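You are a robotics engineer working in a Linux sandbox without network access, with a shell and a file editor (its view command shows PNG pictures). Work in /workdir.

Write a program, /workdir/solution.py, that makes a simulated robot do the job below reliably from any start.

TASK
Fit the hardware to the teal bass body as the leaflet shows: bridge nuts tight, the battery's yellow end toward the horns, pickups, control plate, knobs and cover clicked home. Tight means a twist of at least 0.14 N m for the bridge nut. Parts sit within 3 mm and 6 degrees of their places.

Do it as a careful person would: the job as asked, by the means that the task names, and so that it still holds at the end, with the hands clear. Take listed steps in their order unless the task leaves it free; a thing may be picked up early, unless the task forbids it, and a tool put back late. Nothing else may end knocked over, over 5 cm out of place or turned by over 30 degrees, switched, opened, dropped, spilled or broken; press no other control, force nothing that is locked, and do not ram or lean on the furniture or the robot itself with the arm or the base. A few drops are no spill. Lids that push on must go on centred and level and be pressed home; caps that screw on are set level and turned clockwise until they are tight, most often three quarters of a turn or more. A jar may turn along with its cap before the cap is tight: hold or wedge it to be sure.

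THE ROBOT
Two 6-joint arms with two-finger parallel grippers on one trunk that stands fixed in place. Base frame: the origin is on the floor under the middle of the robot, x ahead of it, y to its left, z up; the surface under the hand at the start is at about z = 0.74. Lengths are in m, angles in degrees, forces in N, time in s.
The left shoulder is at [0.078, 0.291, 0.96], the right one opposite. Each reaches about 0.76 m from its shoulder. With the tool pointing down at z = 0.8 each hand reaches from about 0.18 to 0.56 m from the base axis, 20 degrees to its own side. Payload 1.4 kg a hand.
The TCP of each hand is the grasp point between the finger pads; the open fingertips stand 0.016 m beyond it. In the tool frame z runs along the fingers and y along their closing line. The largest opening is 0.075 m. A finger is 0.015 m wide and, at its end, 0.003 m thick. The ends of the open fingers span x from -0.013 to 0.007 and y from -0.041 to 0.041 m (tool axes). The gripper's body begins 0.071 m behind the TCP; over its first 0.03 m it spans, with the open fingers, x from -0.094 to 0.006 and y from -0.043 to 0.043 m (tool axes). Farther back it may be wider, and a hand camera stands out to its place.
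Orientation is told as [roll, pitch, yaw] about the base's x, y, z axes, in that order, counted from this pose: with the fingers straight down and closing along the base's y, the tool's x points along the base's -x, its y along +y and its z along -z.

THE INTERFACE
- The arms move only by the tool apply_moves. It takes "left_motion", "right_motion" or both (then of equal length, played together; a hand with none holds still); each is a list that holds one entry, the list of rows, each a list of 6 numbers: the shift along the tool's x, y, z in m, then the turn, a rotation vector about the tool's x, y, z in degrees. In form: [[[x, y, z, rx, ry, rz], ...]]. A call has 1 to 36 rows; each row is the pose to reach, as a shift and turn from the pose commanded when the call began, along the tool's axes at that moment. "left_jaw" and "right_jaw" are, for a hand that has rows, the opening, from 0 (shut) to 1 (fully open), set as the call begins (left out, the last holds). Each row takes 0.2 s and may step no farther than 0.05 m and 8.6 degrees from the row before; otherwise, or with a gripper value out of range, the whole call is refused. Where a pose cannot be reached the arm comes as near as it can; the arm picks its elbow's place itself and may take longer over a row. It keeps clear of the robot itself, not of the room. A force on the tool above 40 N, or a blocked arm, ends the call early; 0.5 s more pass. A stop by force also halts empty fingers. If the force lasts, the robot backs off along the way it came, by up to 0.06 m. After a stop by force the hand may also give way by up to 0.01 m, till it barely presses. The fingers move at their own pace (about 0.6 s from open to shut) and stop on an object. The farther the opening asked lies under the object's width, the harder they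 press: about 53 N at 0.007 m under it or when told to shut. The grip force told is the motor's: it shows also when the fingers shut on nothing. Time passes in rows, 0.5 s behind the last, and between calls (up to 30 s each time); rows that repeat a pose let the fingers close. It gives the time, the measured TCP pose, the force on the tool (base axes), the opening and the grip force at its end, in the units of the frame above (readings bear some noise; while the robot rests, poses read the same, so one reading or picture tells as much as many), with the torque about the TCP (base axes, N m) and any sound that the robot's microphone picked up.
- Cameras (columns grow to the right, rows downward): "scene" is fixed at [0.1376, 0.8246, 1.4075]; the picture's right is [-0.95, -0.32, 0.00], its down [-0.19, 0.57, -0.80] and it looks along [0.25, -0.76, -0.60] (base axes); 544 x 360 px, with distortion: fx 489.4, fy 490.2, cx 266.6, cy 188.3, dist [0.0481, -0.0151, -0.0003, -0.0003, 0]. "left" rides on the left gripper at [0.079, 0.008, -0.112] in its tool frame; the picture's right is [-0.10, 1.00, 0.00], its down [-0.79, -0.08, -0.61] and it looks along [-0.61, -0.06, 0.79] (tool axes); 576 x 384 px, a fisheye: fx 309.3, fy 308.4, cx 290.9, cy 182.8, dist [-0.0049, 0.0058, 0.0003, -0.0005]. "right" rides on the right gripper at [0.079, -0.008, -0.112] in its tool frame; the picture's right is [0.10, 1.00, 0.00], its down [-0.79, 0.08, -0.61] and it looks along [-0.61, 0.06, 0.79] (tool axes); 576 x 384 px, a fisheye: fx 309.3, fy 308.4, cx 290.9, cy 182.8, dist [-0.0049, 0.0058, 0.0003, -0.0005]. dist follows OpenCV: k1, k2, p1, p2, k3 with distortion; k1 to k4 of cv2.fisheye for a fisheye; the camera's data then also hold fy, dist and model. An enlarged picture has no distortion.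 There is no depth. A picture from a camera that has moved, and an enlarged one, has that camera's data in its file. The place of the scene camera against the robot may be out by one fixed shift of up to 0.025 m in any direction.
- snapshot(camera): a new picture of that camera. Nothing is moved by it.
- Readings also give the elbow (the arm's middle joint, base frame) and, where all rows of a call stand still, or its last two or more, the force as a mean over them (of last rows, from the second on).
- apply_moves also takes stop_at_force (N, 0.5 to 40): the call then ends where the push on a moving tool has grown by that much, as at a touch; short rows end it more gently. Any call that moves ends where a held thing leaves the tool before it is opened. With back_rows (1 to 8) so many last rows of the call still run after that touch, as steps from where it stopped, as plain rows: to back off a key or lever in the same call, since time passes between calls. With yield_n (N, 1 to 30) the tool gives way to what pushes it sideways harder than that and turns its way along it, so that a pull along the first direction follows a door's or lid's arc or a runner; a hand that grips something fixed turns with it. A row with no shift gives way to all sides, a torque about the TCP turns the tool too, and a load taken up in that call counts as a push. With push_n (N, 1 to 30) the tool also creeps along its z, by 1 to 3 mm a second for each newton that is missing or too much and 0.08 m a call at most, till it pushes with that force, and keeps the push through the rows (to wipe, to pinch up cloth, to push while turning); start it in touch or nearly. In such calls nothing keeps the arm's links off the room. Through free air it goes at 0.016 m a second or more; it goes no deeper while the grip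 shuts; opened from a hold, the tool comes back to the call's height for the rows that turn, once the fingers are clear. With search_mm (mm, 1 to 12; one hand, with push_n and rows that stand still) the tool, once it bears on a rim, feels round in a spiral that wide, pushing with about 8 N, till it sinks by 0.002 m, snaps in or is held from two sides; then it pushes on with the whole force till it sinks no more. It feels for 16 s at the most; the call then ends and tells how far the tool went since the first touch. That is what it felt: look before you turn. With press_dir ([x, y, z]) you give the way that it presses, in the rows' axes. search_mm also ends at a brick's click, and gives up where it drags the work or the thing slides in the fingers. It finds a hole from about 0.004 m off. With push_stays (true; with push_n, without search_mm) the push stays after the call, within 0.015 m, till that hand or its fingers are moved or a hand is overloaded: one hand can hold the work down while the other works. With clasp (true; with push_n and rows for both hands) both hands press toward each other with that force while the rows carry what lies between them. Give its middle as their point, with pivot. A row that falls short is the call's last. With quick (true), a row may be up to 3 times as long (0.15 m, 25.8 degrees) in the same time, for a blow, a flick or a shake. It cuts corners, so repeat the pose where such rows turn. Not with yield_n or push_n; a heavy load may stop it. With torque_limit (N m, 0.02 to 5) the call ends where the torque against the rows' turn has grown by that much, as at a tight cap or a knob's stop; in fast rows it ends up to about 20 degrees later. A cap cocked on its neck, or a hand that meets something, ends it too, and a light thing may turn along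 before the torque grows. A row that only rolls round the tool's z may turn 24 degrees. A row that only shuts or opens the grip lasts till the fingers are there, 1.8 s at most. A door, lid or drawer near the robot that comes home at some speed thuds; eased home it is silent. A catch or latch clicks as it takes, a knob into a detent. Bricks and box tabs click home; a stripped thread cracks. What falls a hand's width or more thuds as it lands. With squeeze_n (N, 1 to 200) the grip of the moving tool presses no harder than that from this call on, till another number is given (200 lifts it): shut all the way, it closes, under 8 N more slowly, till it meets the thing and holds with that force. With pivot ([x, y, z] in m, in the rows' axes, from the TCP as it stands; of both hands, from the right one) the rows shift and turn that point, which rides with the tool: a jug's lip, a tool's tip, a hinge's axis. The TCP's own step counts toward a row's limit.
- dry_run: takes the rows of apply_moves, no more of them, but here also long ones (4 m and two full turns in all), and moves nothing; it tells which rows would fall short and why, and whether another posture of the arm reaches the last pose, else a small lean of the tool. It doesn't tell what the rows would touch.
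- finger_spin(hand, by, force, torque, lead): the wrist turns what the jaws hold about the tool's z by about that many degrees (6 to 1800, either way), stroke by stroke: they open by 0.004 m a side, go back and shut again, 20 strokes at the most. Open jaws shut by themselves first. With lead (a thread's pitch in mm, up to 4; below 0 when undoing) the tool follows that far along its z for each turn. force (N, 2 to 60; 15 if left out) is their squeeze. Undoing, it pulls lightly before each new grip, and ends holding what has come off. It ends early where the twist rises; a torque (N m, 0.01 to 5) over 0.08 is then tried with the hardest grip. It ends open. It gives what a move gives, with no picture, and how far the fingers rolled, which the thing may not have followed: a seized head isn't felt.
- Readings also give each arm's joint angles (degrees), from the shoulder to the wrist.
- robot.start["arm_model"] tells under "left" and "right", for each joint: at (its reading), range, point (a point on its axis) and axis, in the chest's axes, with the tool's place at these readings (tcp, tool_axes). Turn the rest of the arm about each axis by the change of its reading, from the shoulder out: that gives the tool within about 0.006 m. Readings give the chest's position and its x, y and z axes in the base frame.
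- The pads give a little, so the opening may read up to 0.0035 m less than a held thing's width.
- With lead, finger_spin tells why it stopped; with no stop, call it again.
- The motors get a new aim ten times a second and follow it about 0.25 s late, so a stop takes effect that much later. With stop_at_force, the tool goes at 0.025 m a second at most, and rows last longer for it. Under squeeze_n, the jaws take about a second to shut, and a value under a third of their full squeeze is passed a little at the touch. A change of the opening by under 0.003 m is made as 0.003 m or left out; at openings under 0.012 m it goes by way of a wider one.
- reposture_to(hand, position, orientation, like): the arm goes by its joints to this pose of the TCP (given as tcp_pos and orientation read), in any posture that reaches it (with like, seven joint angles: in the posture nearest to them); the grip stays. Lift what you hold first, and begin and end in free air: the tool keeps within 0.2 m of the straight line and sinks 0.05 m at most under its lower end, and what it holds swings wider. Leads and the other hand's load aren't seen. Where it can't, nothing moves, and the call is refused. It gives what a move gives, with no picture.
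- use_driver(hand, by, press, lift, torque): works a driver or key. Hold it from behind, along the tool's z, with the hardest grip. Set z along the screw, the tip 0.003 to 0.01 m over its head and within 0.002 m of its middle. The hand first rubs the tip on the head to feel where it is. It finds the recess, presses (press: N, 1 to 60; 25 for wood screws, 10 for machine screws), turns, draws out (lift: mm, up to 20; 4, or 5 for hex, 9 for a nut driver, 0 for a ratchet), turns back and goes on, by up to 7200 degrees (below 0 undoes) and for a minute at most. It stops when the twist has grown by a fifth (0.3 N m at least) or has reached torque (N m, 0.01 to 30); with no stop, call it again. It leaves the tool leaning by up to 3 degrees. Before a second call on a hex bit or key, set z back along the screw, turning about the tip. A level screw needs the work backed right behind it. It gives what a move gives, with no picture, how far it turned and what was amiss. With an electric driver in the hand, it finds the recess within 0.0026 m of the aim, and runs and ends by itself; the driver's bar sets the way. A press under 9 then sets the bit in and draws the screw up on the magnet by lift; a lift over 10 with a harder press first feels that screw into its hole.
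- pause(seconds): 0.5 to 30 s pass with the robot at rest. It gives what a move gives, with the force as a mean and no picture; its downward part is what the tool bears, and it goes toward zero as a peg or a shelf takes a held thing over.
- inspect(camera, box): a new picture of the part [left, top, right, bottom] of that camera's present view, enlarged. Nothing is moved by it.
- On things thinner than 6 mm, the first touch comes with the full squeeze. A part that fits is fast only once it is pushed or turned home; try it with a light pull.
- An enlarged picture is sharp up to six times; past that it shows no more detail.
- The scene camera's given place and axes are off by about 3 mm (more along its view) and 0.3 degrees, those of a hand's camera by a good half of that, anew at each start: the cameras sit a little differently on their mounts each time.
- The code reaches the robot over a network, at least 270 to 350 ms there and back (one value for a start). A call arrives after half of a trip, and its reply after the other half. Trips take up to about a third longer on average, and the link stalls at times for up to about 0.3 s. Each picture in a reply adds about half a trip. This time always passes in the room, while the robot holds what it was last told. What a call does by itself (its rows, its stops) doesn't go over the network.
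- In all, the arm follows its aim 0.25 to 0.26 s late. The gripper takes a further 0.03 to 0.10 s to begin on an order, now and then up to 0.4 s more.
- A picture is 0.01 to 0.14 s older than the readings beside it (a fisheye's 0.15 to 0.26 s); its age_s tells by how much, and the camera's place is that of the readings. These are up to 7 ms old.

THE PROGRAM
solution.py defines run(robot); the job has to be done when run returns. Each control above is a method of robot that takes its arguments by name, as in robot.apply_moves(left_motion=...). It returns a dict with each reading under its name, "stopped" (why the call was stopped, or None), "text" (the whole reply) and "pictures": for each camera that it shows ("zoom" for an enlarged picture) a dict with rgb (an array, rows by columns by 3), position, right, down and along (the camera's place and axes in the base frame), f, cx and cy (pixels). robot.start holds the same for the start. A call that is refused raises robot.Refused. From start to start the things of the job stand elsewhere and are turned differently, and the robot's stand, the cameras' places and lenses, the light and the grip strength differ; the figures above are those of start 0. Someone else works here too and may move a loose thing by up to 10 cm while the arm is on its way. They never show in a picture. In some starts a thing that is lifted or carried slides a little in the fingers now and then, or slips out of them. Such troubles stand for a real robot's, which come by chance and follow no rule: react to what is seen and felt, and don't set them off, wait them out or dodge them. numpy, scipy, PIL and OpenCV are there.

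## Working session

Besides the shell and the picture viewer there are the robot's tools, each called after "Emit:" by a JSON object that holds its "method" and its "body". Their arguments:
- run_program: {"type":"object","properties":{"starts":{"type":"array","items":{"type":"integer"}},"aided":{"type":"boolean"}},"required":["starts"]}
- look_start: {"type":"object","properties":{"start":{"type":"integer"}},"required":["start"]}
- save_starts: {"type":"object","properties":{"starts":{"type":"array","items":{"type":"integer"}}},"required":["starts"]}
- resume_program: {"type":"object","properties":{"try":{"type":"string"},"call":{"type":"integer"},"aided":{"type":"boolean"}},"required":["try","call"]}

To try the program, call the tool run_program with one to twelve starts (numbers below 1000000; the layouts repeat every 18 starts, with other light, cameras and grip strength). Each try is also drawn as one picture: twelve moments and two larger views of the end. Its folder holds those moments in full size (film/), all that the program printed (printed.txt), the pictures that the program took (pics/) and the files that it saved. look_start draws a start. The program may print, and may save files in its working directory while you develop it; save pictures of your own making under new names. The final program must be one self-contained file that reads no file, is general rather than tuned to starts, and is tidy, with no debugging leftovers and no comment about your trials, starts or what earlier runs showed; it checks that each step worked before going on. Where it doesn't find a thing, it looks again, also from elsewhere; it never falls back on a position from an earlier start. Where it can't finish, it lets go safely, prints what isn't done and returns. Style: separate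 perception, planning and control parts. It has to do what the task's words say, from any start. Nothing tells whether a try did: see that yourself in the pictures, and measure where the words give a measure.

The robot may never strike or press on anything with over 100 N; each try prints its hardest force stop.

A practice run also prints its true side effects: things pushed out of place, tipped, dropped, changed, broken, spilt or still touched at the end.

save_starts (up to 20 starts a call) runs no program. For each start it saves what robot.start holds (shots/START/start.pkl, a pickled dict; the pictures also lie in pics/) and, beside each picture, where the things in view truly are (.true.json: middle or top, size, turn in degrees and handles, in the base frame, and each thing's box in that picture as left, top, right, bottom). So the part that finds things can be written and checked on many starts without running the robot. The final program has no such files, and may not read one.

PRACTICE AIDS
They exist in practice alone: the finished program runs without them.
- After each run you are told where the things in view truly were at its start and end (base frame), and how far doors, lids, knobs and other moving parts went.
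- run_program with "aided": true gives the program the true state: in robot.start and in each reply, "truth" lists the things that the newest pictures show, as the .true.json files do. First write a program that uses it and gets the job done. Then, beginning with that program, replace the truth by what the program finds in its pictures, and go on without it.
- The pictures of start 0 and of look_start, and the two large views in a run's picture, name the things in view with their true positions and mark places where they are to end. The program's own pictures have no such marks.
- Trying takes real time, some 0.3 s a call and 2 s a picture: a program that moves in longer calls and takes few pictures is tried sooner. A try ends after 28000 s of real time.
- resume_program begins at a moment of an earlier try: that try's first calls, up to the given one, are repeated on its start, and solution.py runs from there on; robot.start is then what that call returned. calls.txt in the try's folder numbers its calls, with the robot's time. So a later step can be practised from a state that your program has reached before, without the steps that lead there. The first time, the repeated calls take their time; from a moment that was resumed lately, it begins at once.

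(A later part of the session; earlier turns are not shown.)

```bash
cd /workdir && cat src/50_views.py src/54_body.py
```

```text
# ======================================================================================
# Perception: pictures, and fitting shapes to their edges
# ======================================================================================

class View:
    """A picture with its lens, the camera's place and the things known to block its sight."""

    def __init__(self, picture):
        self.rgb = np.asarray(picture["rgb"])
        self.size = np.array(self.rgb.shape[1::-1])
        u, _, v = np.linalg.svd(np.array([picture[k] for k in ("right", "down", "along")], float))
        self.pose = frame(*(u @ v), picture["position"])
        self.focal = np.array([picture["f"], picture.get("fy", picture["f"])], float)
        self.centre = np.array([picture["cx"], picture["cy"]], float)
        self.lens, self.dist = picture.get("model"), np.array(picture.get("dist", []), float)
        self.hand = self.read = self.local = None
        self.blockers = []
        self.white = np.ones(3)
        self.cache = {}

    @property
    def eye(self):
        return self.pose[:3, 3]

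    def _pixels(self, local):
        x, y, z, k = local[..., 0], local[..., 1], local[..., 2], self.dist
        if self.lens == "fisheye":
            r = np.hypot(x, y) + 1e-12
            t = np.arctan2(r, z)
            gain = t * np.polyval(np.r_[k[::-1], 1], t * t) / r
            return np.stack([x * gain, y * gain], -1) * self.focal + self.centre
        x, y = x / np.maximum(z, 1e-4), y / np.maximum(z, 1e-4)
        if self.lens:
            r = np.minimum(x * x + y * y, 1.5)
            gain = 1 + r * (k[0] + r * (k[1] + r * k[4]))
            x, y = (x * gain + 2 * k[2] * x * y + k[3] * (r + 2 * x * x),
                    y * gain + 2 * k[3] * x * y + k[2] * (r + 2 * y * y))
        return np.stack([x, y], -1) * self.focal + self.centre

    def project(self, points):
        return self._pixels((np.asarray(points, float) - self.eye) @ self.pose[:3, :3])

    def rays(self, pixels):
        """Directions (base axes) in which these pixels look."""
        flat = (np.asarray(pixels, float) - self.centre) / self.focal
        guess = flat.copy()
        for _ in range(5):
            r = np.linalg.norm(guess, axis=-1, keepdims=True) + 1e-12
            local = np.concatenate([guess * np.sin(r) / r, np.cos(r)] if self.lens == "fisheye"
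                                   else [guess, np.ones_like(r)], -1)
            guess += flat - (self._pixels(local) - self.centre) / self.focal
        return unit(local) @ self.pose[:3, :3].T

    def ground(self, pixels, height):
        """Where these pixels lie on the level at that height."""
        rays = self.rays(pixels)
        return self.eye + rays * (height - self.eye[2]) / np.minimum(rays[..., 2:], -0.05)

    def scale(self, point):
        """Pixels per metre at that point."""
        local = apply(inverse(self.pose), point)
        depth = np.linalg.norm(local) if self.lens == "fisheye" else max(local[2], 0.02)
        return self.focal[0] / depth

    def shows(self, points, border=3, blockers=()):
        pixels = self.project(points)
        seen = ((pixels > border) & (pixels < self.size - 1 - border)).all(-1)
        mine = [(shape, self.pose @ pose, 1.5 * MM) for shape, pose in self.blockers]
        for shape, pose, margin in mine + list(blockers):
            if seen.any():
                back = inverse(pose)
                seen[seen] = ~shape.hides(apply(back, self.eye), apply(back, points[seen]), margin)
        return seen

    def clear(self):
        """The pixels that the camera's own hand does not cover."""
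        if "clear" not in self.cache:
            columns, rows = (np.arange(1.5, n, 4) for n in self.size)
            far = self.eye + self.rays(np.stack(np.meshgrid(columns, rows), -1).reshape(-1, 2))
            mask = self.shows(far, 0).reshape(len(rows), -1).astype(np.uint8)
            mask = cv2.erode(mask, np.ones((3, 3), np.uint8))
            self.cache["clear"] = cv2.resize(mask, tuple(self.size.tolist())) > 0
        return self.cache["clear"]

    def balance(self, white):
        self.white, self.cache = white, {}

    def smooth(self, octave):
        """The picture in balanced colours, blurred for steps of 2 ** octave pixels."""
        if octave not in self.cache:
            image = self.rgb.astype(np.float32) * (self.white.mean() / self.white).astype("f")
            self.cache[octave] = cv2.GaussianBlur(image, (0, 0), 0.55 * 2 ** octave)
        return self.cache[octave]


def sample(image, pixels):
    flat = np.asarray(pixels, np.float32).reshape(-1, 2)
    count = len(flat)
    flat = np.vstack([flat, np.zeros((256 - count % 256, 2), np.float32)]).reshape(-1, 256, 2)
    values = cv2.remap(image, flat, None, cv2.INTER_LINEAR, borderMode=cv2.BORDER_REPLICATE)
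    return values.reshape((-1,) + image.shape[2:])[:count].reshape(
        np.shape(pixels)[:-1] + image.shape[2:])


@dataclass
class Match:
    """Edges of a picture found across the edges of a shape: three for each sample."""
    pixels: np.ndarray
    normal: np.ndarray
    slope: np.ndarray
    offset: np.ndarray
    strength: np.ndarray
    weight: np.ndarray
    grain: float


def match_edges(view, shape, pose, span, pivot, blockers=()):
    """Search the picture within span (m) of each edge; slope is in pixels per m and radian."""
    edges = shape.edges(apply(inverse(pose), view.eye))
    points = apply(pose, edges.points)
    keep = view.shows(points, 3, blockers)
    if keep.sum() < 4:
        return None
    edges, points = edges[keep], points[keep]
    pixels = view.project(points)
    lens = np.stack([view.project(points + 1e-4 * axis) - pixels for axis in (X, Y, Z)], -1) / 1e-4
    scale = np.median(np.linalg.norm(lens, axis=(1, 2))) / np.sqrt(2)
    along = np.einsum("nij,nj->ni", lens, edges.along @ pose[:3, :3].T)
    length = np.linalg.norm(along, axis=1)
    along = unit(along)
    normal = along[:, ::-1] * [1, -1]
    outward = np.einsum("nij,nj->ni", lens, edges.outward @ pose[:3, :3].T)
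    normal *= np.where((normal * outward).sum(1, keepdims=True) < 0, -1, 1)
    push = np.einsum("ni,nij->nj", normal, lens)
    slope = np.c_[push, np.cross(points - pivot, push)]

    reach = max(3.0, span * scale)
    octave = int(np.clip(np.log2(reach / 7), 0, 3))
    stride = 2 ** octave
    count = int(np.ceil(reach / stride))
    steps = np.arange(-count - 2, count + 3) * stride
    sideways = np.array([-1, 0, 1]) * np.clip(shape.step * scale / 3, 1, 4)
    profile = sample(view.smooth(octave), pixels[:, None, None] + steps[:, None, None]
                     * normal[:, None, None] + sideways[:, None] * along[:, None, None]).mean(2)
    change = (profile[:, 2:] - profile[:, :-2]) / 2
    size = np.linalg.norm(change, axis=2) / np.sqrt(3)
    before, here, after = size[:, :-2], size[:, 1:-1], size[:, 2:]
    floor = 1.0 + 0.022 * profile[:, 2:-2].mean(2)
    strength = here ** 2 / (here ** 2 + floor ** 2) * (0.8 + 0.2 * here / (here + 8 * floor))
    strength *= (here >= before) & (here > after)
    strength *= np.where(np.einsum("nsc,nc->ns", change[:, 1:-1], edges.contrast) < 0, 0.15, 1)
    fine = 0.5 * (before - after) / np.minimum(before - 2 * here + after, -1e-6)
    offset = steps[2:-2] + stride * np.clip(fine, -0.5, 0.5)
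    best = np.argsort(-strength * np.exp(-0.5 * (offset / reach) ** 2), 1)[:, :3]
    weight = edges.weight * np.minimum(length / scale, 1)
    return Match(pixels, normal, slope, np.take_along_axis(offset, best, 1),
                 np.take_along_axis(strength, best, 1), weight,
                 max(0.6 * stride, 0.12 * MM * scale))


@dataclass
class Fit:
    """A fitted pose, the share of its edges that the pictures bear out, and how sure it is."""
    pose: np.ndarray
    support: float = 0.0
    length: float = 0.0
    information: np.ndarray = field(default_factory=lambda: np.zeros((6, 6)))


def doubt(position, rotation, axes=np.eye(4)):
    """Information matrix of a pose known to so many mm and degrees along these axes."""
    sigma = np.r_[np.broadcast_to(position, 3) * MM, np.radians(np.broadcast_to(rotation, 3))]
    both = np.kron(np.eye(2), axes[:3, :3])
    return both @ np.diag(sigma ** -2.0) @ both.T


def fit_shape(shape, guess, views, prior, spans, pivot=None, blockers=(), start=None):
    """Move a shape until its edges lie on those of the pictures, searching so many mm."""
    pivot = guess[:3, 3] if pivot is None else pivot

    def placed(move):
        return shift(pivot + move[:3]) @ turn(np.degrees(move[3:])) @ shift(-pivot) @ guess

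    move = np.zeros(6)
    if start is not None:
        change = start @ inverse(guess)
        move = np.r_[apply(change, pivot) - pivot, np.radians(twist(change)[3:])]
    result = Fit(placed(move))
    for span in spans:
        matches = [match_edges(view, shape, placed(move), span * MM, pivot + move[:3], blockers)
                   for view in views]
        matches = [match for match in matches if match]
        if not matches:
            return Fit(placed(move))
        slope, offset, strength, weight = (np.concatenate([getattr(m, k) for m in matches])
                                           for k in ("slope", "offset", "strength", "weight"))
        grain = np.concatenate([np.full(len(m.weight), m.grain) for m in matches])
        wide = span * MM * np.linalg.norm(slope[:, :3], axis=1)
        step = np.zeros(6)
        for share in (0.6, 0.4, 0.25, 0.15, 0.1):
            sigma = np.maximum(share * wide, 1.3 * grain)[:, None]
            miss = offset - (slope @ step)[:, None]
            odds = strength * np.exp(-0.5 * (miss / sigma) ** 2)
            belief = odds / (odds.sum(1, keepdims=True) + 0.25)
            trust = weight / (1.5 * np.maximum(grain, 0.5 * sigma[:, 0])) ** 2
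            information = (slope * (trust * belief.sum(1))[:, None]).T @ slope
            pull = slope.T @ (trust * (belief * miss).sum(1)) - prior @ (move + step)
            step += np.linalg.solve(information + prior, pull)
        move += step
        miss = (offset - (slope @ step)[:, None]) / (2 * grain[:, None])
        borne = (strength * np.exp(-0.5 * miss ** 2)).max(1)
        result = Fit(placed(move), borne @ weight / weight.sum(), weight.sum() * shape.step,
                     information)
    return result


# ======================================================================================
# Perception: the bass body, and the arms' errors as measured against it
# ======================================================================================

class Grid:
    """Square cells over the workplace; rows run along the base's x."""

    LOW, HIGH = np.array([-0.3, -0.9]), np.array([1.1, 0.9])

    def __init__(self, cell):
        self.cell = cell
        self.shape = tuple(np.round((self.HIGH - self.LOW) / cell).astype(int))

    def place(self, index):
        return self.LOW + (np.asarray(index) + 0.5) * self.cell

    def index(self, points):
        cells = ((points[..., :2] - self.LOW) / self.cell).astype(int)
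        return tuple(np.clip(cells[..., k], 0, self.shape[k] - 1) for k in (0, 1))

    def points(self, height):
        places = self.place(np.stack(np.indices(self.shape), -1))
        return np.concatenate([places, np.full(self.shape + (1,), height)], -1)

    def fill(self, image, outline, value):
        cells = (outline[:, :2] - self.LOW) / self.cell - 0.5
        cv2.fillPoly(image, [np.round(cells[:, ::-1] * 16).astype(np.int32)], value, shift=4)

    def lay_out(self, view, image, height):
        """An image of that view spread over the level at this height; zero where unseen."""
        points = self.points(height)
        ahead = (points - view.eye) @ view.pose[:3, 2] > 0.03
        pixels = np.where(ahead[..., None], view.project(points), -9).astype(np.float32)
        return cv2.remap(image.astype(np.float32), pixels, None, cv2.INTER_LINEAR)


def teal(view):
    red, green, blue = np.moveaxis(view.smooth(0) + 8, -1, 0)
    return (green > 1.15 * red) & (blue > 1.1 * red) & (blue < 1.25 * green) & (green > 40)


def spot_body(views, height):
    """The level pose at which the body's outline and cavities best match the teal in view."""
    grid, half = Grid(0.005), 50
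    seen = sum(grid.lay_out(view, view.clear() * (teal(view) - 0.4), height) for view in views)
    best = (0.0, None)
    for yaw in range(0, 360, 5):
        def cells(outline):
            turned = outline * MM @ turn(Z, yaw)[:2, :2].T / grid.cell + half
            return [np.round(turned[:, ::-1] * 16).astype(np.int32)]
        pattern = np.zeros((2 * half + 1,) * 2, np.float32)
        cv2.polylines(pattern, cells(BODY_OUTLINE), True, -1, 12, shift=4)
        cv2.fillPoly(pattern, cells(BODY_OUTLINE * 1.03), 1, shift=4)
        for hollow in CAVITIES + [NECK_POCKET]:
            cv2.fillPoly(pattern, cells(hollow), -1, shift=4)
        score = cv2.matchTemplate(seen, pattern, cv2.TM_CCORR)
        if score.max() > best[0]:
            x, y = grid.place(np.array(np.unravel_index(score.argmax(), score.shape)) + half)
            best = (score.max(), shift(x, y, height) @ turn(Z, yaw))
    return best[1]


def fit_body(views, guess, position, rotation, blockers=()):
    """Fit the body from a guess that is good to so many mm and degrees."""
    spans = [span for span in (24, 16, 12, 8, 6, 4, 3, 2) if span < 3 * position] + [1.5, 1, 1]
    return fit_shape(BODY, guess, views, doubt(position, rotation), spans, blockers=blockers)


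def sight_body(views, guess, position, rotation):
    """The body in these views, from the guess or else by a search; None if it is not there."""
    def trials():
        if guess is not None:
            yield fit_body(views, guess, position, rotation)
        spot = spot_body(views[:1], BODY_TOP)
        if spot is not None:
            for dx, dy in ((0, 0), (1, 1), (-1, -1), (1, -1), (-1, 1)):
                yield fit_body(views, shift(dx * 0.012, dy * 0.012, 0) @ spot, 20, 4)
    return next((fit for fit in trials() if fit.support > 0.6 and fit.length > 0.35), None)


def guess_mat(body):
    """The mat as it would lie with the body in its middle and the leaflet on the far side."""
    across = body[:3, 1] * np.sign(body[0, 1]) if abs(body[0, 1]) > 0.5 else X
    return shift(body[:3, 3] - BODY_HEIGHT * Z) @ turn(Z, heading(across))


def mat_colour(views, body):
    """The mat's colour in these views, taken all round the body."""
    ring = apply(body, layers(BODY_OUTLINE * 1.2, -BODY_HEIGHT / MM) * MM)
    blockers = [(BODY_BLOCK, body, 0.0)]
    colours = np.vstack([sample(view.rgb, view.project(ring[view.shows(ring, 3, blockers)]))
                         for view in views]).astype(float) + 1
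    warmth = colours[:, 0] / colours[:, 2]
    plain = (warmth < np.percentile(warmth, 70)) & (colours[:, 0] > 0.85 * colours[:, 1])
    return np.median(colours[plain], 0) if plain.any() else np.full(3, 128.0)


def wooden(view):
    """How much each pixel has the table's colour, from -1 for the mat's grey to 1."""
    red, green, blue = np.log(np.moveaxis(view.smooth(0), -1, 0) + 4)
    return np.clip((red - blue - 0.2) / 0.15, -1, 1) * (red > 3.8) * (red > green - 0.08)


def fit_mat(views, body):
    """The level pose at which the mat's rim and the leaflet's sides lie on the pictures."""
    guess, grid, half = guess_mat(body), Grid(0.004), 130
    seen = np.clip(sum(grid.lay_out(view, view.clear() * wooden(view), guess[2, 3])
                       for view in views), -2, 2)
    seen, near = np.pad(seen, half), np.linalg.norm(grid.points(0) - guess[:3, 3] * [1, 1, 0], axis=2)
    best = (-np.inf, guess)
    for yaw in heading(guess[:3, 0]) + np.arange(-10, 10.1, 1.0):
        pattern = np.zeros((2 * half + 1,) * 2, np.float32)
        for grown, value in ((40, 1), (0, -1), (-40, 0)):
            outline = rounded(517 + grown, 771 + grown, 0, 103.5) * MM @ turn(Z, yaw)[:2, :2].T
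            cells = np.round((outline[:, ::-1] / grid.cell + half) * 16).astype(np.int32)
            cv2.fillPoly(pattern, [cells], value, shift=4)
        score = np.where(near < 0.1, cv2.matchTemplate(seen, pattern, cv2.TM_CCORR), -np.inf)
        if score.max() > best[0]:
            x, y = grid.place(np.unravel_index(score.argmax(), score.shape))
            best = (score.max(), shift(x, y, guess[2, 3]) @ turn(Z, yaw))
    return fit_shape(MAT_LINES, best[1], views, doubt((5, 5, 0.1), (0.02, 0.02, 1)),
                     (6, 4, 3, 2, 2), blockers=[(BODY_BLOCK, body, 0.0)])


def fit_mount(views):
    """How a hand's camera truly sits, from views (in the tool's frame) of its own fingers."""
    error = np.eye(4)
    for spans in ((6, 4, 3), (2, 1.5), (1, 0.7), (0.7, 0.5)):
        prior = doubt(2.0, 0.1)
        total, pull = prior.copy(), np.zeros(6)
        for view, opening in views:
            shape = Shape([Solid((solid.corners + [0, side * opening / 2, 0]) / MM, "black")
                           for side in (1, -1) for solid in FINGER_ENDS[side].solids], step=1.5,
                          creases=0)
            fit = fit_shape(shape, np.eye(4), [view], prior, spans, start=error)
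            move = twist(fit.pose) * np.repeat([1, np.pi / 180], 3)
            total += fit.information
            pull += (fit.information + prior) @ move
        error = untwist(np.linalg.solve(total, pull) * np.repeat([1, 180 / np.pi], 3))
    return inverse(error)


WORKING = np.array([28.0, 15, 100, 65, 90, 28])


@dataclass
class Sighting:
    """The body's pose in the tool's frame, how sure that is, and what the joints read then."""
    hand: str
    joints: np.ndarray
    body: np.ndarray
    information: np.ndarray


def calibrate(kinematics, sightings, body):
    """Set both arms' errors so that all sightings agree on one level body.

    Returns the body's pose and each sighting's disagreement, in standard deviations.
    """
    play = np.linalg.inv(doubt(0.4, 0.1))
    whiten = np.array([np.linalg.cholesky(np.linalg.inv(
        4 * np.linalg.inv(s.information + doubt(50, 10)) + play)).T for s in sightings])
    joints, seen = np.array([s.joints for s in sightings]), np.array([s.body for s in sightings])

    def misses(numbers):
        pose = shift(*numbers[:2] * MM, BODY_TOP) @ turn(Z, numbers[2])
        rows, drift = np.zeros((len(sightings), 6)), []
        for hand, errors in zip(HANDS, numbers[3:].reshape(2, -1)):
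            arm, mine = kinematics[hand], [s.hand == hand for s in sightings]
            arm.set_errors(errors * arm.SPREAD)
            q = np.vstack([WORKING, joints[mine]])
            tools = arm.forward(q + arm.error(q))
            drift.append((tools[0] - arm.ideal.forward(WORKING))[:3, 3])
            if any(mine):
                placed = tools[1:] @ seen[mine]
                turned = Rotation.from_matrix(placed[:, :3, :3] @ pose[:3, :3].T).as_rotvec()
                rows[mine] = np.c_[placed[:, :3, 3] - pose[:3, 3], turned]
        return pose, np.einsum("nij,nj->ni", whiten, rows), np.ravel(drift)

    def residuals(numbers):
        _, rows, drift = misses(numbers)
        return np.r_[rows.ravel(), numbers[3:], drift / (5 * MM)]

    first = np.r_[body[:2, 3] / MM, heading(body[:3, 0]),
                  np.concatenate([kinematics[h].errors / Kinematics.SPREAD for h in HANDS])]
    best = least_squares(residuals, first, loss="soft_l1", f_scale=3, ftol=1e-3).x
    pose, rows, _ = misses(best)
    return pose, np.linalg.norm(rows, axis=1)
```

```bash
cd /workdir && cat src/56_recognise.py src/57_spot.py
```

```text
# ======================================================================================
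# Perception: telling which part lies where, and how
# ======================================================================================

class EdgeMap:
    """A picture spread over a level, as the strength of its edges in twelve directions."""

    BINS = 12

    def __init__(self, view, centre, half, cell):
        self.view, self.centre, self.cell = view, centre, cell
        self.half = int(half / cell)
        run = np.arange(-self.half, self.half + 1) * cell
        points = centre + np.stack(np.meshgrid(run, run, [0], indexing="ij"), -1)[:, :, 0]
        pixels = view.project(points)
        octave = int(np.clip(np.log2(1.5 * cell * view.scale(centre)), 0, 3))
        image = sample(view.smooth(octave), pixels)
        self.shown = (((pixels > 3) & (pixels < view.size - 4)).all(-1)
                      & (sample(view.clear().astype(np.float32), pixels) > 0.9))
        dx, dy = np.gradient(image, axis=(0, 1))
        xx, yy, xy = (dx * dx).mean(2), (dy * dy).mean(2), (dx * dy).mean(2)
        size, direction = np.sqrt(xx + yy), 0.5 * np.arctan2(2 * xy, xx - yy)
        strength = size ** 2 / (size ** 2 + (1.2 + 0.03 * image.mean(2)) ** 2)
        cells = np.stack(np.indices(size.shape)[::-1], -1)
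        across = np.stack([np.sin(direction), np.cos(direction)], -1)
        strength *= self.shown & (size >= np.maximum(sample(size, cells + across),
                                                     sample(size, cells - across)))
        self.layers = []
        for k in range(self.BINS):
            layer = (strength * np.cos(direction - k * np.pi / self.BINS) ** 8).astype(np.float32)
            for radius, share in ((3, 0.85), (3, 0.6)):
                layer = np.maximum(layer, share * cv2.dilate(layer, np.ones((radius, radius))))
            self.layers.append(np.where(self.shown, layer - 0.35, 0))
        self.layers = np.array(self.layers, np.float32)

    def best_shift(self, shape, pose, span):
        """The best score of the shape within so far of this pose, and the shift that has it."""
        eye = self.view.eye
        edges = shape.edges(apply(inverse(pose), eye))
        edges = edges[slice(None, None, max(1, len(edges.weight) // 90))]
        points = apply(pose, np.array([edges.points, edges.points + 1e-4 * edges.along]).reshape(-1, 3))
        flat = eye + (points - eye) * (self.centre[2] - eye[2]) / (points[:, 2:] - eye[2])
        flat, ahead = ((flat - self.centre)[:, :2] / self.cell + self.half).reshape(2, -1, 2)
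        bins = np.round((heading(ahead - flat) + 90) / 180 * self.BINS).astype(int) % self.BINS
        steps, side = np.arange(-int(span / self.cell), int(span / self.cell) + 1), 2 * self.half + 1
        row, column = np.clip(np.round(flat).astype(int), steps[-1], side - 1 - steps[-1]).T
        windows = np.lib.stride_tricks.sliding_window_view(self.layers, (len(steps),) * 2, (1, 2))
        score = np.tensordot(edges.weight / edges.weight.sum(),
                             windows[bins, row - steps[-1], column - steps[-1]], 1)
        i, j = np.unravel_index(score.argmax(), score.shape)
        return score[i, j], np.array([steps[i], steps[j], 0]) * self.cell


@cache
def attitudes(kind, leaning):
    """Ways in which a part can lie: on its faces or, if it may lean, also tipped from them."""
    ups = np.array(kind.faces)
    if leaning:
        tips = turn(Z, np.arange(0, 360, 90)) @ turn(X, 24)
        ups = np.vstack([ups] + [(swing(Z, up) @ tips)[:, :3, 2] for up in ups])
    if kind.round:
        tilts = np.arange(0, 181, 22.5) if leaning else angle(ups, Z)
        ups = turn(Y, np.unique(tilts))[:, :3, 2]
    step = np.clip(0.35 / kind.shape.reach, 5, 15)
    found = np.zeros((0, 4, 4))
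    for pose in np.vstack([turn(Z, np.arange(0, 360, step)) @ swing(up, Z) for up in ups]):
        if (kind.turn_between(found, pose) > 3).all():
            found = np.concatenate([found, pose[None]])
    return found


def lay_down(kind, attitude, place):
    """The pose of a part that lies in this attitude with its middle over a point of the ground."""
    lowest = apply(attitude, kind.shape.hull - kind.middle)[:, 2].min()
    return shift(place - lowest * Z) @ attitude @ shift(-kind.middle)


def scan_poses(maps, kind, choices, span, ground, count, apart):
    """The best of these attitudes, so many degrees apart, each as a pose for every edge map."""
    tries = []
    for attitude in choices:
        pose = lay_down(kind, attitude, ground * Z)
        middle, total, poses = apply(pose, kind.middle), 0.0, []
        for edges in maps:
            ray = edges.centre - edges.view.eye
            aimed = shift(edges.centre + ray * (middle[2] - edges.centre[2]) / ray[2] - middle) @ pose
            score, move = edges.best_shift(kind.shape, aimed, span)
            total += score / len(maps)
            poses.append(shift(move) @ aimed)
        tries.append((total, poses))
    best = []
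    for _, poses in sorted(tries, key=lambda entry: -entry[0]):
        if all(kind.turn_between(poses[0], other[0]) > apart for other in best):
            best.append(poses)
        if len(best) == count:
            break
    return best


def fit_views(kind, poses, views, prior, blockers):
    """Fit a part to views whose places are each a little off, from its pose in each of them.

    Returns the common pose, how sure that is, and each view's own fit.
    """
    pivot = np.mean([apply(pose, kind.middle) for pose in poses], 0)
    guess = shift(pivot) @ spin(poses[0]) @ shift(-kind.middle)
    play, degrees = np.linalg.inv(doubt(1.5, 0.3)), np.repeat([1, 180 / np.pi], 3)
    for spans in ((3, 2), (1.5, 1)):
        total, pull, centres = prior.copy(), np.zeros(6), []
        for view, start in zip(views, poses):
            fit = fit_shape(kind.shape, guess, [view], prior, spans, pivot, blockers, start)
            own = twist(shift(-pivot) @ fit.pose @ inverse(guess) @ shift(pivot)) / degrees
            damping = np.linalg.inv(np.eye(6) + fit.information @ play)
            total += damping @ fit.information
            pull += damping @ (fit.information + prior) @ own
            centres.append(apply(fit.pose, kind.middle))
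        move = np.linalg.solve(total, pull) * degrees
        common = shift(pivot) @ untwist(move) @ shift(-pivot) @ guess
        poses = [shift(centre) @ spin(common) @ shift(-kind.middle) for centre in centres]
    fits = [fit_shape(kind.shape, pose, [view], doubt(1, 0.7), (1, 0.8), apply(pose, kind.middle),
                      blockers) for view, pose in zip(views, poses)]
    return common, total, fits


def tones(view, points, octave=0):
    """Brightness, warmth and greenness (logarithms) with which these points show."""
    red, green, blue = np.moveaxis(np.log(sample(view.smooth(octave), view.project(points)) + 4),
                                   -1, 0)
    return (red + green + blue) / 3, red - blue, green - (red + blue) / 2


# The brightness against the ground, the warmth and the greenness that each material can show.
TONES = {"black": ((-3, -0.12), (-0.35, 0.8), (-0.07, 0.16)),
         "cream": ((-0.45, 1.2), (-0.2, 0.4), (0.005, 0.11)),
         "brass": ((-2, 1.5), (0.3, 3), (0.12, 1)), "yellow": ((-2, 1), (0.3, 3), (0.12, 1)),
         "blue": ((-2, 0.5), (-1.5, -0.25), (-0.35, -0.06)),
         "chrome": ((-1, 1.5), (-0.4, 0.8), (-0.1, 0.13)),
         "steel": ((-1, 1), (-0.35, 0.5), (-0.08, 0.08))}


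def colour_match(view, kind, pose, blockers):
    """The share of a part's faces that show their material's colour, the worst counting most."""
    points, owner = kind.shape.faces(apply(inverse(pose), view.eye))
    points = apply(pose, points)
    ring = apply(pose, kind.middle) + layers(circle(kind.size + 0.016), -0.01)
    shown, ring = view.shows(points, 3, blockers), ring[view.shows(ring, 3, blockers)]
    if shown.sum() < 8 or not len(ring):
        return 0.0
    seen = np.array(tones(view, points[shown])).T - [np.median(tones(view, ring)[0]), 0, 0]
    materials = np.array([solid.material for solid in kind.shape.solids])[owner[shown]]
    limits = np.array([TONES[material] for material in materials])
    right = ((seen > limits[..., 0]) & (seen < limits[..., 1])).all(1)
    return min((right[materials == m].sum() + 1) / ((materials == m).sum() + 1) for m in materials)


def markedness(view, kind, pose):
    """How plainly the top shows its marks: above zero if they are there, below if it is blank."""
    lines = MM * np.vstack([np.linspace(mark.points, np.roll(mark.points, 1, 0), 12).reshape(-1, 3)
                            for mark in kind.shape.marks])
    facing = unit(apply(inverse(pose), view.eye) - lines.mean(0))[2]
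    if facing < 0.25:
        return 0.0
    half = np.ptp(kind.shape.hull, axis=0)[:2] / 2 - (1.5 + 0.5 / facing) * MM
    grid = np.stack(np.meshgrid(*(np.arange(-h, h, 0.3 * MM) for h in half), lines[:1, 2],
                                indexing="ij"), -1)[:, :, 0]
    if view.shows(apply(pose, lines)).mean() < 0.9:
        return 0.0
    patch = np.log(sample(view.smooth(0), view.project(apply(pose, grid))) + 10)
    slope = np.gradient(cv2.GaussianBlur(patch, (0, 0), 1.2), axis=1)
    busy = ((slope - cv2.GaussianBlur(slope, (0, 0), 6)) ** 2).sum(2) + 1e-9
    near = cKDTree(lines).query(grid)[0] < MM
    ratio = busy[near].mean() / busy[~near & near.any(1)[:, None]].mean()
    return np.clip(np.log(ratio) - 0.8, -0.8, 1.2)


@dataclass
class Finding:
    """A part as some views show it. Evidence is the length of edge (m) that speaks for it."""
    kind: Kind
    pose: np.ndarray
    views: list
    poses: list
    support: float
    colour: float
    evidence: float
    sureness: float = np.inf

    @property
    def credible(self):
        return self.support > 0.45 and self.colour > 0.4 and self.evidence > 0.25 * self.kind.size

    def settle_alias(self):
        """Of the poses with the same outline, take the one that puts the marks where they are."""
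        middle = self.kind.middle
        aliases = shift(middle) @ self.kind.aliases @ shift(-middle)
        if len(aliases) > 1:
            scores = np.array([sum(markedness(view, self.kind, pose @ alias)
                                   for view, pose in zip(self.views, self.poses))
                               for alias in aliases])
            best = np.argmax(scores + 0.1 * (np.arange(len(scores)) == 0))
            upright = aliases[:, 2, 2] * aliases[best, 2, 2] > 0
            self.sureness = scores[best] - scores[~upright].max()
            self.pose, self.poses = self.pose @ aliases[best], [p @ aliases[best] for p in self.poses]


def weigh(kind, poses, views, prior, terrain, blockers):
    pose, _, fits = fit_views(kind, poses, views, prior, blockers)
    length = sum(fit.length for fit in fits)
    borne = sum(fit.length * fit.support for fit in fits)
    colour = max(colour_match(view, kind, fit.pose, blockers) for view, fit in zip(views, fits))
    hull = apply(pose, kind.shape.hull)
    grounds = np.minimum(terrain.height(hull, 0.004), MAT_TOP)
    afloat = max((hull[:, 2] - grounds).min(), TABLE_TOP - hull[:, 2].min(), 0)
    likely = min(1, 0.3 + colour) / (1 + (afloat / 0.012) ** 4)
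    return Finding(kind, pose, views, [fit.pose for fit in fits],
                   min(fit.support for fit in fits), colour,
                   likely * (borne - 0.3 * length) / len(views))


NUDGES = turn(np.array(list(product((-7, 0, 7), repeat=3))))


def recognise(kind, views, point, span, terrain, blockers=()):
    """The pose near a point in which a part of this kind best explains the views."""
    grounds = terrain.height(point + layers(circle(kind.size / 2 + 2 * span, sides=8), 0))
    on_mat = np.abs(grounds - MAT_TOP) < 0.002
    ground = MAT_TOP if on_mat.all() else (MAT_TOP + TABLE_TOP) / 2 if on_mat.any() else TABLE_TOP
    maps = [EdgeMap(view, view.ground(view.project(point), ground + 0.012),
                    span + 0.62 * kind.size + 0.01, max(0.55 * MM, kind.size / 110))
            for view in views]

    def best_of(choices, count, apart, rotation):
        prior = doubt((10, 10, 3 if on_mat.all() else 6), rotation)
        return max((weigh(kind, poses, views, prior, terrain, blockers)
                    for poses in scan_poses(maps, kind, choices, span, ground, count, apart)),
                   key=lambda finding: finding.evidence)

    best = best_of(attitudes(kind, False), 4, 12, (1, 1, 8))
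    if best.support < (0.5 if on_mat.all() else 0.72) and best.colour > 0.15:
        leaning = best_of(attitudes(kind, True), 5, 25, 12)
        nudged = best_of(NUDGES @ spin(leaning.pose), 3, 5, 6)
        best = max(best, leaning, nudged, key=lambda f: f.evidence * (1 if f is best else 0.9))
    best.settle_alias()
    return best


# ======================================================================================
# Perception: what lies on the mat and the table
# ======================================================================================

def disc(diameter):
    return cv2.getStructuringElement(cv2.MORPH_ELLIPSE, (diameter, diameter))


def tidy(mask, closing, opening):
    mask = cv2.morphologyEx(mask.astype(np.uint8), cv2.MORPH_CLOSE, disc(closing))
    for outline in cv2.findContours(mask, cv2.RETR_EXTERNAL, cv2.CHAIN_APPROX_SIMPLE)[0]:
        cv2.fillPoly(mask, [outline], 1)
    return cv2.morphologyEx(mask, cv2.MORPH_OPEN, disc(opening))


def silhouettes(view, placed, grown):
    """The pixels that these shapes cover, grown by so many m."""
    mask = np.zeros(view.rgb.shape[:2], np.uint8)
    for shape, pose in placed:
        for solid in shape.solids:
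            corners = apply(pose, solid.corners)
            if shape.reach > 0.1:
                corners = np.vstack([apply(pose, np.linspace(a, b, 30)) for a, b, *_ in solid.creases])
            corners = corners[angle(corners - view.eye, view.pose[:3, 2]) < 75]
            if len(corners):
                hull = cv2.convexHull(view.project(corners).clip(-3000, 3000).astype(np.int32))
                rim = 2 * (grown + solid.radius) * view.scale(corners.mean(0))
                cv2.fillPoly(mask, [hull], 1)
                cv2.polylines(mask, [hull], True, 1, int(np.clip(rim, 1, 60)))
    return mask


class Ground:
    """A view spread over the mat and the table beside it, in cells of the mat's frame."""

    CELL = 0.001
    PLACES = np.stack(np.mgrid[-0.21:0.366:CELL, -0.53:0.53:CELL, 0:1], -1)[:, :, 0]

    def __init__(self, view, mat, body):
        self.view, self.mat = view, mat
        eye = apply(inverse(mat), view.eye)
        near = np.linalg.norm(self.PLACES[::4, ::4] - eye, axis=2) < min(0.45, 1.8 * eye[2])
        rows, columns = (np.flatnonzero(near.any(k)) * 4 for k in (1, 0))
        local = self.PLACES[rows[0]:rows[-1] + 1, columns[0]:columns[-1] + 1]
        self.points = apply(mat, local)
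        self.pixels = view.project(self.points)
        self.inside = np.minimum(0.2585 - np.abs(local[..., 0] - 0.1035),
                                 0.3855 - np.abs(local[..., 1]))
        covered = silhouettes(view, [(LEAFLET, mat), (PLATFORM, np.eye(4))], 0.008)
        for height in (0, -20, -40):
            outline = view.project(apply(body, layers(BODY_OUTLINE, height) * MM))
            outline = [outline.clip(-3000, 3000).astype(np.int32)]
            cv2.fillPoly(covered, outline, 1)
            cv2.polylines(covered, outline, True, 1, 26)
        beyond = local[..., 0] + (local[..., 0] - eye[0]) * (MAT_TOP - TABLE_TOP) / eye[2] < -0.197
        self.shown = ((self.spread(view.clear() & (covered == 0)) > 0.99) & ~beyond
                      & ((self.pixels > 3) & (self.pixels < view.size - 4)).all(-1)
                      & (np.linalg.norm(local - eye, axis=2) < min(0.45, 1.8 * eye[2])))
        light, warm, green = tones(view, self.points)
        slope = np.hypot(*np.gradient(light))
        grey = (np.abs(warm) < 0.13) & (np.abs(green) < 0.04)
        wood = (np.abs(warm - 0.45) < 0.2) & (green > 0.01) & (green < 0.14)
        light = light - self.usual(light, np.where(self.inside > 0, grey, wood) & self.shown)
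        self.yellow = (green > 0.16) & (warm > 0.55)
        self.blue = (green < -0.07) & (warm < -0.3)
        pale = (np.abs(green + 0.02 - 0.2 * warm) < 0.07) & (np.abs(warm) < 0.3)
        self.pale = pale & ((light < -0.55) | (light > 0.3) | (self.inside < -0.008) & (warm < 0.24))
        self.pale |= (slope > 0.045) & (self.inside > 0.008)
        self.pale &= (cv2.dilate(self.blue.astype(np.uint8), disc(5)) == 0) & ~self.yellow

    def spread(self, image):
        return sample(image.astype(np.float32), self.pixels)

    @staticmethod
    def usual(light, plain):
        """The brightness of the bare ground about each cell."""
        if not plain.any():
            return light
        small, weight = light[::6, ::6], plain[::6, ::6].astype(np.float32)
        usual = np.full_like(small, np.median(light[plain]))
        for width in (20, 10, 6):
            trust = weight * np.exp(-((small - usual) / 0.3) ** 2) + 1e-3
            usual += (cv2.GaussianBlur(trust * (small - usual) * weight, (0, 0), width)
                      / (cv2.GaussianBlur(trust, (0, 0), width) + 0.02))
        return cv2.resize(usual, light.shape[::-1])

    def blobs(self, known):
        """Patches that may be parts, other than the known ones; the largest come first."""
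        free = self.shown & (self.spread(silhouettes(
            self.view, [(part.kind.shape, part.pose) for part in known], 0.005)) < 0.5)
        cut = cv2.dilate((~self.shown).astype(np.uint8), disc(5)) > 0
        found = []
        for colour, mask in (("blue", tidy(self.blue & free, 3, 11)),
                             ("yellow", tidy(self.yellow & free, 5, 7)),
                             ("pale", tidy(self.pale & free, 11, 9))):
            count, labels = cv2.connectedComponents(mask)
            for own in (labels == k for k in range(1, count)):
                middle, sides, _ = cv2.minAreaRect(self.points[own][:, :2].astype(np.float32))
                ray = np.r_[middle, MAT_TOP] - self.view.eye
                found.append(Blob(colour, self.view.eye + ray * (1 + 0.008 / ray[2]), max(sides),
                                  min(sides), cut[own].any()))
        return sorted(found, key=lambda blob: (blob.colour == "pale", -blob.length))


@dataclass
class Blob:
    colour: str
    point: np.ndarray
    length: float
    width: float
    cut: bool

    def kinds(self):
        """The sorts of hardware that could make such a patch."""
        sizes = {"blue": [(BATTERY, 14, 65)], "yellow": [(SADDLE, 7, 40)],
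                 "pale": [(SADDLE, 12, 45), (NUT, 12, 70), (KNOB, 12, 70), (COVER, 40, 260),
                          (WIDE_PICKUP, 60, 260), (SLIM_PICKUP, 60, 260), (BRIDGE, 60, 260),
                          (PLATE, 60, 260)]}[self.colour]
        return [kind for kind, low, high in sizes if low < self.length / MM < high]
```

```bash
cd /workdir && cat src/60_terrain.py src/64_grasps.py
```

```text
# ======================================================================================
# Planning: room for the arm
# ======================================================================================

class Terrain:
    """The height of what stands in each cell of the workplace."""

    GRID = Grid(0.002)

    def __init__(self, heights):
        self.heights, self.cache = heights, {}

    @classmethod
    def around(cls, mat, body):
        """The table, the mat, the leaflet, the robot's platform and the bare body."""
        table = np.full(cls.GRID.shape, TABLE_TOP, np.float32)
        ground = cls(table).plus([(MAT, mat), (LEAFLET, mat), (SURROUNDINGS, mat),
                                  (PLATFORM, np.eye(4))])
        along = unit(np.gradient(BODY_OUTLINE, axis=0))
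        outline = BODY_OUTLINE + BODY_FILLET * along[:, ::-1] * [1, -1]
        for points, depth in [(outline, 0)] + [(c, 0.01) for c in CAVITIES + [NECK_POCKET]]:
            cls.GRID.fill(ground.heights, apply(body, layers(points, 0) * MM), body[2, 3] - depth)
        return ground.plus([(BODY, body)])

    def plus(self, placed):
        """This terrain with some shapes standing in it."""
        heights, grid = self.heights.copy(), self.GRID
        for shape, pose in placed:
            for solid in shape.solids:
                corners, pad = apply(pose, solid.corners), solid.radius + grid.cell
                (x0, y0), (x1, y1) = (grid.index(p) for p in (corners.min(0) - pad,
                                                              corners.max(0) + pad))
                places = grid.place(np.stack(np.mgrid[x0:x1 + 1, y0:y1 + 1], -1))
                planes = solid.planes @ inverse(pose)
                rise = np.where(np.abs(planes[:, 2]) < 1e-6, 1e-6, planes[:, 2])
                spare = 0.4 * grid.cell * np.linalg.norm(planes[:, :2], axis=1)
                levels = (spare - planes[:, 3] - places @ planes[:, :2].T) / rise
                top = np.where(rise > 0, levels, np.inf).min(-1)
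                inside = top >= np.where(rise < 0, levels, -np.inf).max(-1)
                patch = heights[x0:x1 + 1, y0:y1 + 1]
                patch[inside] = np.maximum(patch, top)[inside]
        return Terrain(heights)

    def height(self, points, radius=0.0):
        """The greatest height within that radius of each point."""
        cells = round(radius / self.GRID.cell)
        if cells not in self.cache:
            pool = 1 if cells < 5 else 2 if cells < 12 else 4
            heights = cv2.dilate(self.heights, np.ones((pool, pool), np.uint8), anchor=(0, 0))
            disc = cv2.getStructuringElement(cv2.MORPH_ELLIPSE, (2 * (cells // pool) + 1,) * 2)
            self.cache[cells] = Grid(pool * self.GRID.cell), cv2.dilate(heights[::pool, ::pool], disc)
        grid, heights = self.cache[cells]
        return heights[grid.index(points)]

    def clears(self, points, radius, rise=None):
        """Whether all points of each set keep that far from the terrain, sideways and upward."""
        return (points[..., 2] - self.height(points, radius)
                > (radius if rise is None else rise)).all(-1)

    def hides(self, eyes, points):
        """Whether the terrain stands in the way from an eye to a point."""
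        share = np.linspace(0.17, 0.95, 22)[:, None] ** 2
        way = points[..., None, :] + (eyes - points)[..., None, :] * share
        return (way[..., 2] < self.height(way) - 0.002).any(-1)

    def level_room(self, height):
        """For each cell, how far the ground around it stays level at that height."""
        even = (np.abs(self.heights - height) < 0.001).astype(np.uint8)
        return cv2.distanceTransform(even, cv2.DIST_L2, 5) * self.GRID.cell


def dotted(corners, spacing):
    """Points along a line through these corners (mm)."""
    return MM * np.vstack([np.linspace(a, b, 2 + int(np.linalg.norm(np.subtract(b, a)) / spacing))
                           for a, b in zip(corners, corners[1:])])


FINGER_END = np.vstack([dotted([(7, top, -10), (7, tip, 16), (-7, tip, 16), (-25, top, -10)], 4)
                        for tip, top in ((0, 0), (2.4, 6.8))]
                       + [dotted([(0, 3, 12), (-9, 6.8, -10)], 5)])
FINGER_ROOT = np.vstack([dotted([(7, y2, -60), (7, y1, -27), (7, y0, -12), (-27, y0, -12),
                                 (-41, y1, -27), (-70, y2, -41), (-95, y2, -44)], 9)
                         for y0, y1, y2 in ((0, 1, 3), (7, 13.5, 24))])
HAND_BLOCK = np.vstack([dotted([(7, 45, z), (7, -45, z), (-95, -45, z), (-95, 45, z), (7, 45, z)],
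                               14) for z in (-60, -82)])
CAMERA_STALK = dotted([(85, 0, -121), (0, 0, -125)], 20)
HAND_MOTOR = dotted([(-44, 0, -105), (-44, 0, -180)], 25)


def finger_points(tools, points, opening):
    half = np.asarray(opening, float).reshape(-1, 1, 1) / 2 * tools[:, None, :3, 1]
    return np.concatenate([apply(tools, points) + half,
                           apply(tools, points * [1, -1, 1]) - half], 1)


def hand_fits(terrain, tools, opening, margin=0.0):
    """Whether the hand is clear at each of these poses; the fingertips may come very near."""
    opening = np.broadcast_to(opening, len(tools))
    fits = np.ones(len(tools), bool)
    for points, on_finger, radius, rise in (
            (CAMERA_STALK, False, 0.02, 0.02), (HAND_MOTOR, False, 0.038, 0.035),
            (FINGER_END, True, 0.002, 0.0012), (FINGER_ROOT, True, 0.006, 0.004),
            (HAND_BLOCK, False, 0.008, 0.006)):
        placed = (finger_points(tools[fits], points, opening[fits]) if on_finger
                  else apply(tools[fits], points))
        fits[fits] = terrain.clears(placed, radius + margin, rise + margin)
    return fits


def arm_fits(terrain, arm, q, opening, margin=0.0, load=None):
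    """Whether the arm can stand at each of these true angles, clear of everything."""
    fits = arm.slack(q) > 2
    elbow, wrist, palm, tools = arm.links(q[fits])
    share = np.linspace(0, 1, 6)[:, None]
    fore = wrist[:, None, :3, 3] * (1 - share) + elbow[:, None, :3, 3] * share
    motor = apply(palm, np.array([(-0.065, 0, 0), (-0.03, 0, 0), (0, 0, -0.035)]))
    free = terrain.clears(np.concatenate([fore, motor], 1), 0.038 + margin)
    upper = elbow[:, None, :3, 3] * share + arm.base * (1 - share)
    outliers = apply(tools, np.array([CAMERA_STALK[0], (0, 0, 0), (-0.09, 0, -0.06)]))
    free &= np.linalg.norm(upper[:, :, None] - outliers[:, None], axis=-1).min((1, 2)) > 0.08
    if load is not None:
        free &= terrain.clears(apply(tools, load), 0.004 + margin, margin)
    free[free] = hand_fits(terrain, tools[free], np.broadcast_to(opening, len(q))[fits][free],
                           margin)
    fits[fits] = free
    return fits


def between(first, last, step=2.0):
    return np.linspace(first, last, 2 + int(np.abs(last - first).max() / step))


def plan_route(terrain, arm, start, goal, opening, load=None, margin=0.012):
    """Angles by which the arm passes from start to goal; near either end it may come closer."""
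    ends = arm.forward(np.array([start, goal]))

    def free(first, last):
        q = between(first, last, 1.5)
        away = np.min([np.abs(q - end).max(1) for end in (start, goal)], 0)
        return (arm_fits(terrain, arm, q[away > 8], opening, margin, load).all()
                and arm_fits(terrain, arm, q[(away > 2) & (away <= 8)], opening, 0, load).all())

    if free(start, goal):
        return [start, goal]
    rng = np.random.default_rng(0)
    stops = []
    for end, q in zip(ends, (start, goal)):
        inward = unit((arm.base - end[:3, 3]) * [1, 1, 0])
        moves = np.array([up * Z + back * inward for up in (0.03, 0.06, 0.1, 0.15)
                          for back in (0, 0.05, -0.05)])
        moves = np.vstack([moves, -np.outer((0.04, 0.08), end[:3, 2])])
        raised = arm.solve(shift(moves) @ end)
        stops.append([q] + [r for r in raised[arm_fits(terrain, arm, raised, opening, margin, load)]
                            if free(q, r)])
    ways = [[start, a, b, goal] for a in stops[0] for b in stops[1]]
    for spread in (0, 15, 30):
        if spread:
            ways = [[start, a, (a + b) / 2 + rng.normal([0, -10, 0, 0, 0, 0], spread), b, goal]
                    for a, b in ([ends[rng.integers(len(ends))] for ends in stops]
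                                 for _ in range(120))]
        for way in sorted(ways, key=lambda way: np.linalg.norm(np.diff(way, axis=0), axis=1).sum()):
            if all(free(a, b) for a, b in zip(way[1:-2], way[2:-1])):
                return way
    raise Trouble("no clear way for the arm")


def travel(first, last):
    return np.abs((last - first) * [1, 1, 1, 0.7, 0.7, 0.4]).max(-1) / 100


def sight_options(terrain, arm, lens, targets, distances, margin, rng, count=2500):
    """Random postures that aim the hand's camera at the targets, and what each shows of them.

    The lens is a view of the open hand's camera, placed in the tool's frame.
    """
    aims = targets[rng.integers(len(targets), size=(3, count))].mean(0)
    lean = turn(Z, rng.uniform(0, 360, count)) @ turn(X, 50 * np.sqrt(rng.random(count)))
    aside = turn(Y, rng.normal(0, 8, count)) @ turn(X, rng.uniform(-20, -6, count))
    cameras = (shift(aims) @ lean @ shift(0, 0, rng.uniform(*distances, count)) @ DOWN
               @ turn(Z, rng.uniform(0, 360, count)) @ aside)
    q = arm.solve(cameras @ inverse(lens.pose))
    keep = (arm.slack(q) > 6) & arm_fits(terrain, arm, q, OPEN, margin)
    q, cameras = q[keep][:400], cameras[keep][:400]
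    pixels = lens.project(apply(lens.pose @ inverse(cameras), targets))
    shown = ((pixels > 12) & (pixels < lens.size - 12)).all(-1)
    column, row = np.clip(pixels, 0, lens.size - 1).astype(int).transpose(2, 0, 1)
    eyes = cameras[:, None, :3, 3]
    shown &= lens.clear()[row, column] & ~terrain.hides(eyes, targets[None])
    return q, shown, eyes - targets


# ======================================================================================
# Planning: grasps, and the way of a part to its seat
# ======================================================================================

PAD = MM * np.array([(x, 0, z) for z in np.arange(15, -11, -1.3)
                     for x in np.arange(6.5, -6.9 - 0.715 * (15 - z), -1.3)])


@dataclass
class Grasps:
    """Poses of the tool in a part's frame, the widths that they hold and how poorly."""
    tool: np.ndarray
    width: np.ndarray
    cost: np.ndarray


@cache
def grasps_of(kind):
    rows = []
    for line, width, points in kind.grips:
        for side, point, bite in product((1, -1), points, (3.5, 7, 12)):
            start = np.roll(line, 1)
            tools = (shift(np.array(point) * MM) @ frame(np.cross(side * line, start), side * line, start)
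                     @ turn(Y, np.arange(0, 360, 7.5)) @ shift(0, 0, bite * MM - TIP))
            touch = kind.shape.depth(finger_points(tools, PAD, (width - 1.4) * MM)) > 0
            touch = touch.reshape(len(tools), 2, -1)
            count = touch.sum(2)
            middle = touch @ PAD / np.maximum(count, 1)[..., None]
            spread = np.sqrt((touch * ((PAD - middle[:, :, None]) ** 2).sum(-1)).sum(2)
                             / np.maximum(count, 1)).min(1)
            weight = apply(inverse(tools), kind.middle[None])[:, 0]
            lever = np.linalg.norm((weight - middle.mean(1))[:, ::2], axis=1)
            hand = np.concatenate([apply(tools, HAND_BLOCK)] + [
                finger_points(tools, np.vstack([FINGER_END, FINGER_ROOT]), (width + more) * MM)
                for more in (1, 9)], 1)
            clear = kind.shape.depth(hand).max(1) < -0.3 * MM
            cost = (2.5 * MM + 0.08 * lever) / np.maximum(spread, 1e-5) + 1.2 / bite
            for k in np.flatnonzero(clear & (count.min(1) >= 8) & (cost < 3)):
                rows.append((tools[k], width * MM, cost[k]))
    return Grasps(*(np.array(column) for column in zip(*rows)))


def upward(tools):
    """The steepest direction along which the fingers can come and go without sweeping sideways."""
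    line = tools[..., :3, 1]
    return unit(Z - line * line[..., 2:])


def stance_costs(terrain, arm, tools, opening, hover):
    """How awkward it is to come down to each pose from so far above it; infinite if it can't be."""
    costs = np.full(len(tools), np.inf)
    opening = np.broadcast_to(opening, len(tools))
    keep = np.flatnonzero((np.abs(tools[:, 2, 1]) < 0.55) & (tools[:, 2, 2] < 0.1))
    q = arm.solve(tools[keep])
    above = arm.solve(shift(upward(tools[keep]) * hover) @ tools[keep])
    slack = np.minimum(arm.slack(q), arm.slack(above))
    fits = slack > 3
    fits[fits] = arm_fits(terrain, arm, q[fits], opening[keep][fits])
    fits[fits] = arm_fits(terrain, arm, above[fits], opening[keep][fits], 0.004)
    keep, q, slack = keep[fits], q[fits], slack[fits]
    snug = ~hand_fits(terrain, tools[keep], opening[keep], 0.002)
    tilt = angle(tools[keep, :3, 2], -Z)
    costs[keep] = (4 / slack + (tilt / 55) ** 2 + 3 * np.abs(tools[keep, 2, 1]) + 0.8 * snug)
    return costs


def best_stances(terrain, arm, kind, poses, spare, hover, tips=(0,)):
    """For each pose of a part and each grasp, the cost and the pose of the best stance.

    The part's twins count as the same pose. It may be held tipped about the closing line.
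    """
    grasps = grasps_of(kind)
    tools = poses[:, None, None] @ kind.twins[None, None] @ grasps.tool[None, :, None]
    held = inverse(grasps.tool)[None, :, None]
    tipped = []
    for tip in tips:
        turned = tools @ turn(Y, tip)
        if tip:
            before, after = (apply(t @ held, kind.shape.hull[::3]) for t in (tools, turned))
            move = (before - after).mean(-2)
            move[..., 2] = before[..., 2].min(-1) - after[..., 2].min(-1)
            turned = shift(move) @ turned
        tipped.append(turned)
    tools = np.concatenate(tipped, 2)
    opening = np.broadcast_to(grasps.width[:, None] + spare, tools.shape[:3])
    costs = stance_costs(terrain, arm, tools.reshape(-1, 4, 4), opening.ravel(), hover)
    costs = costs.reshape(tools.shape[:3]) + np.repeat(np.abs(tips), len(kind.twins)) / 6
    best = costs.argmin(2)[..., None]
    return (np.take_along_axis(costs, best, 2)[..., 0],
            np.take_along_axis(tools, best[..., None, None], 2)[:, :, 0])


@dataclass
class Carry:
    """Take a part with the tool at one pose, and bring it to another."""
    hand: str
    width: float
    spare: float
    pick: np.ndarray
    grasp: np.ndarray
    place: np.ndarray
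    final: bool
    cost: float


def plan_carry(terrain, arms, part, seat):
    kind, grasps, best = part.kind, grasps_of(part.kind), None
    for hand, arm in arms.items():
        seat_cost, seat_tool = best_stances(terrain, arm, kind, seat[None], 0.004, 0.03)
        for spare, extra in ((0.011, 0), (0.006, 1.0)):
            cost, tool = best_stances(terrain, arm, kind, part.pose[None], spare, 0.035)
            total = cost[0] + 1.5 * seat_cost[0] + grasps.cost + extra
            k = total.argmin()
            if np.isfinite(total[k]) and (best is None or total[k] < best.cost):
                best = Carry(hand, grasps.width[k], spare, tool[0, k], grasps.tool[k],
                             seat_tool[0, k], True, total[k])
    return best
```

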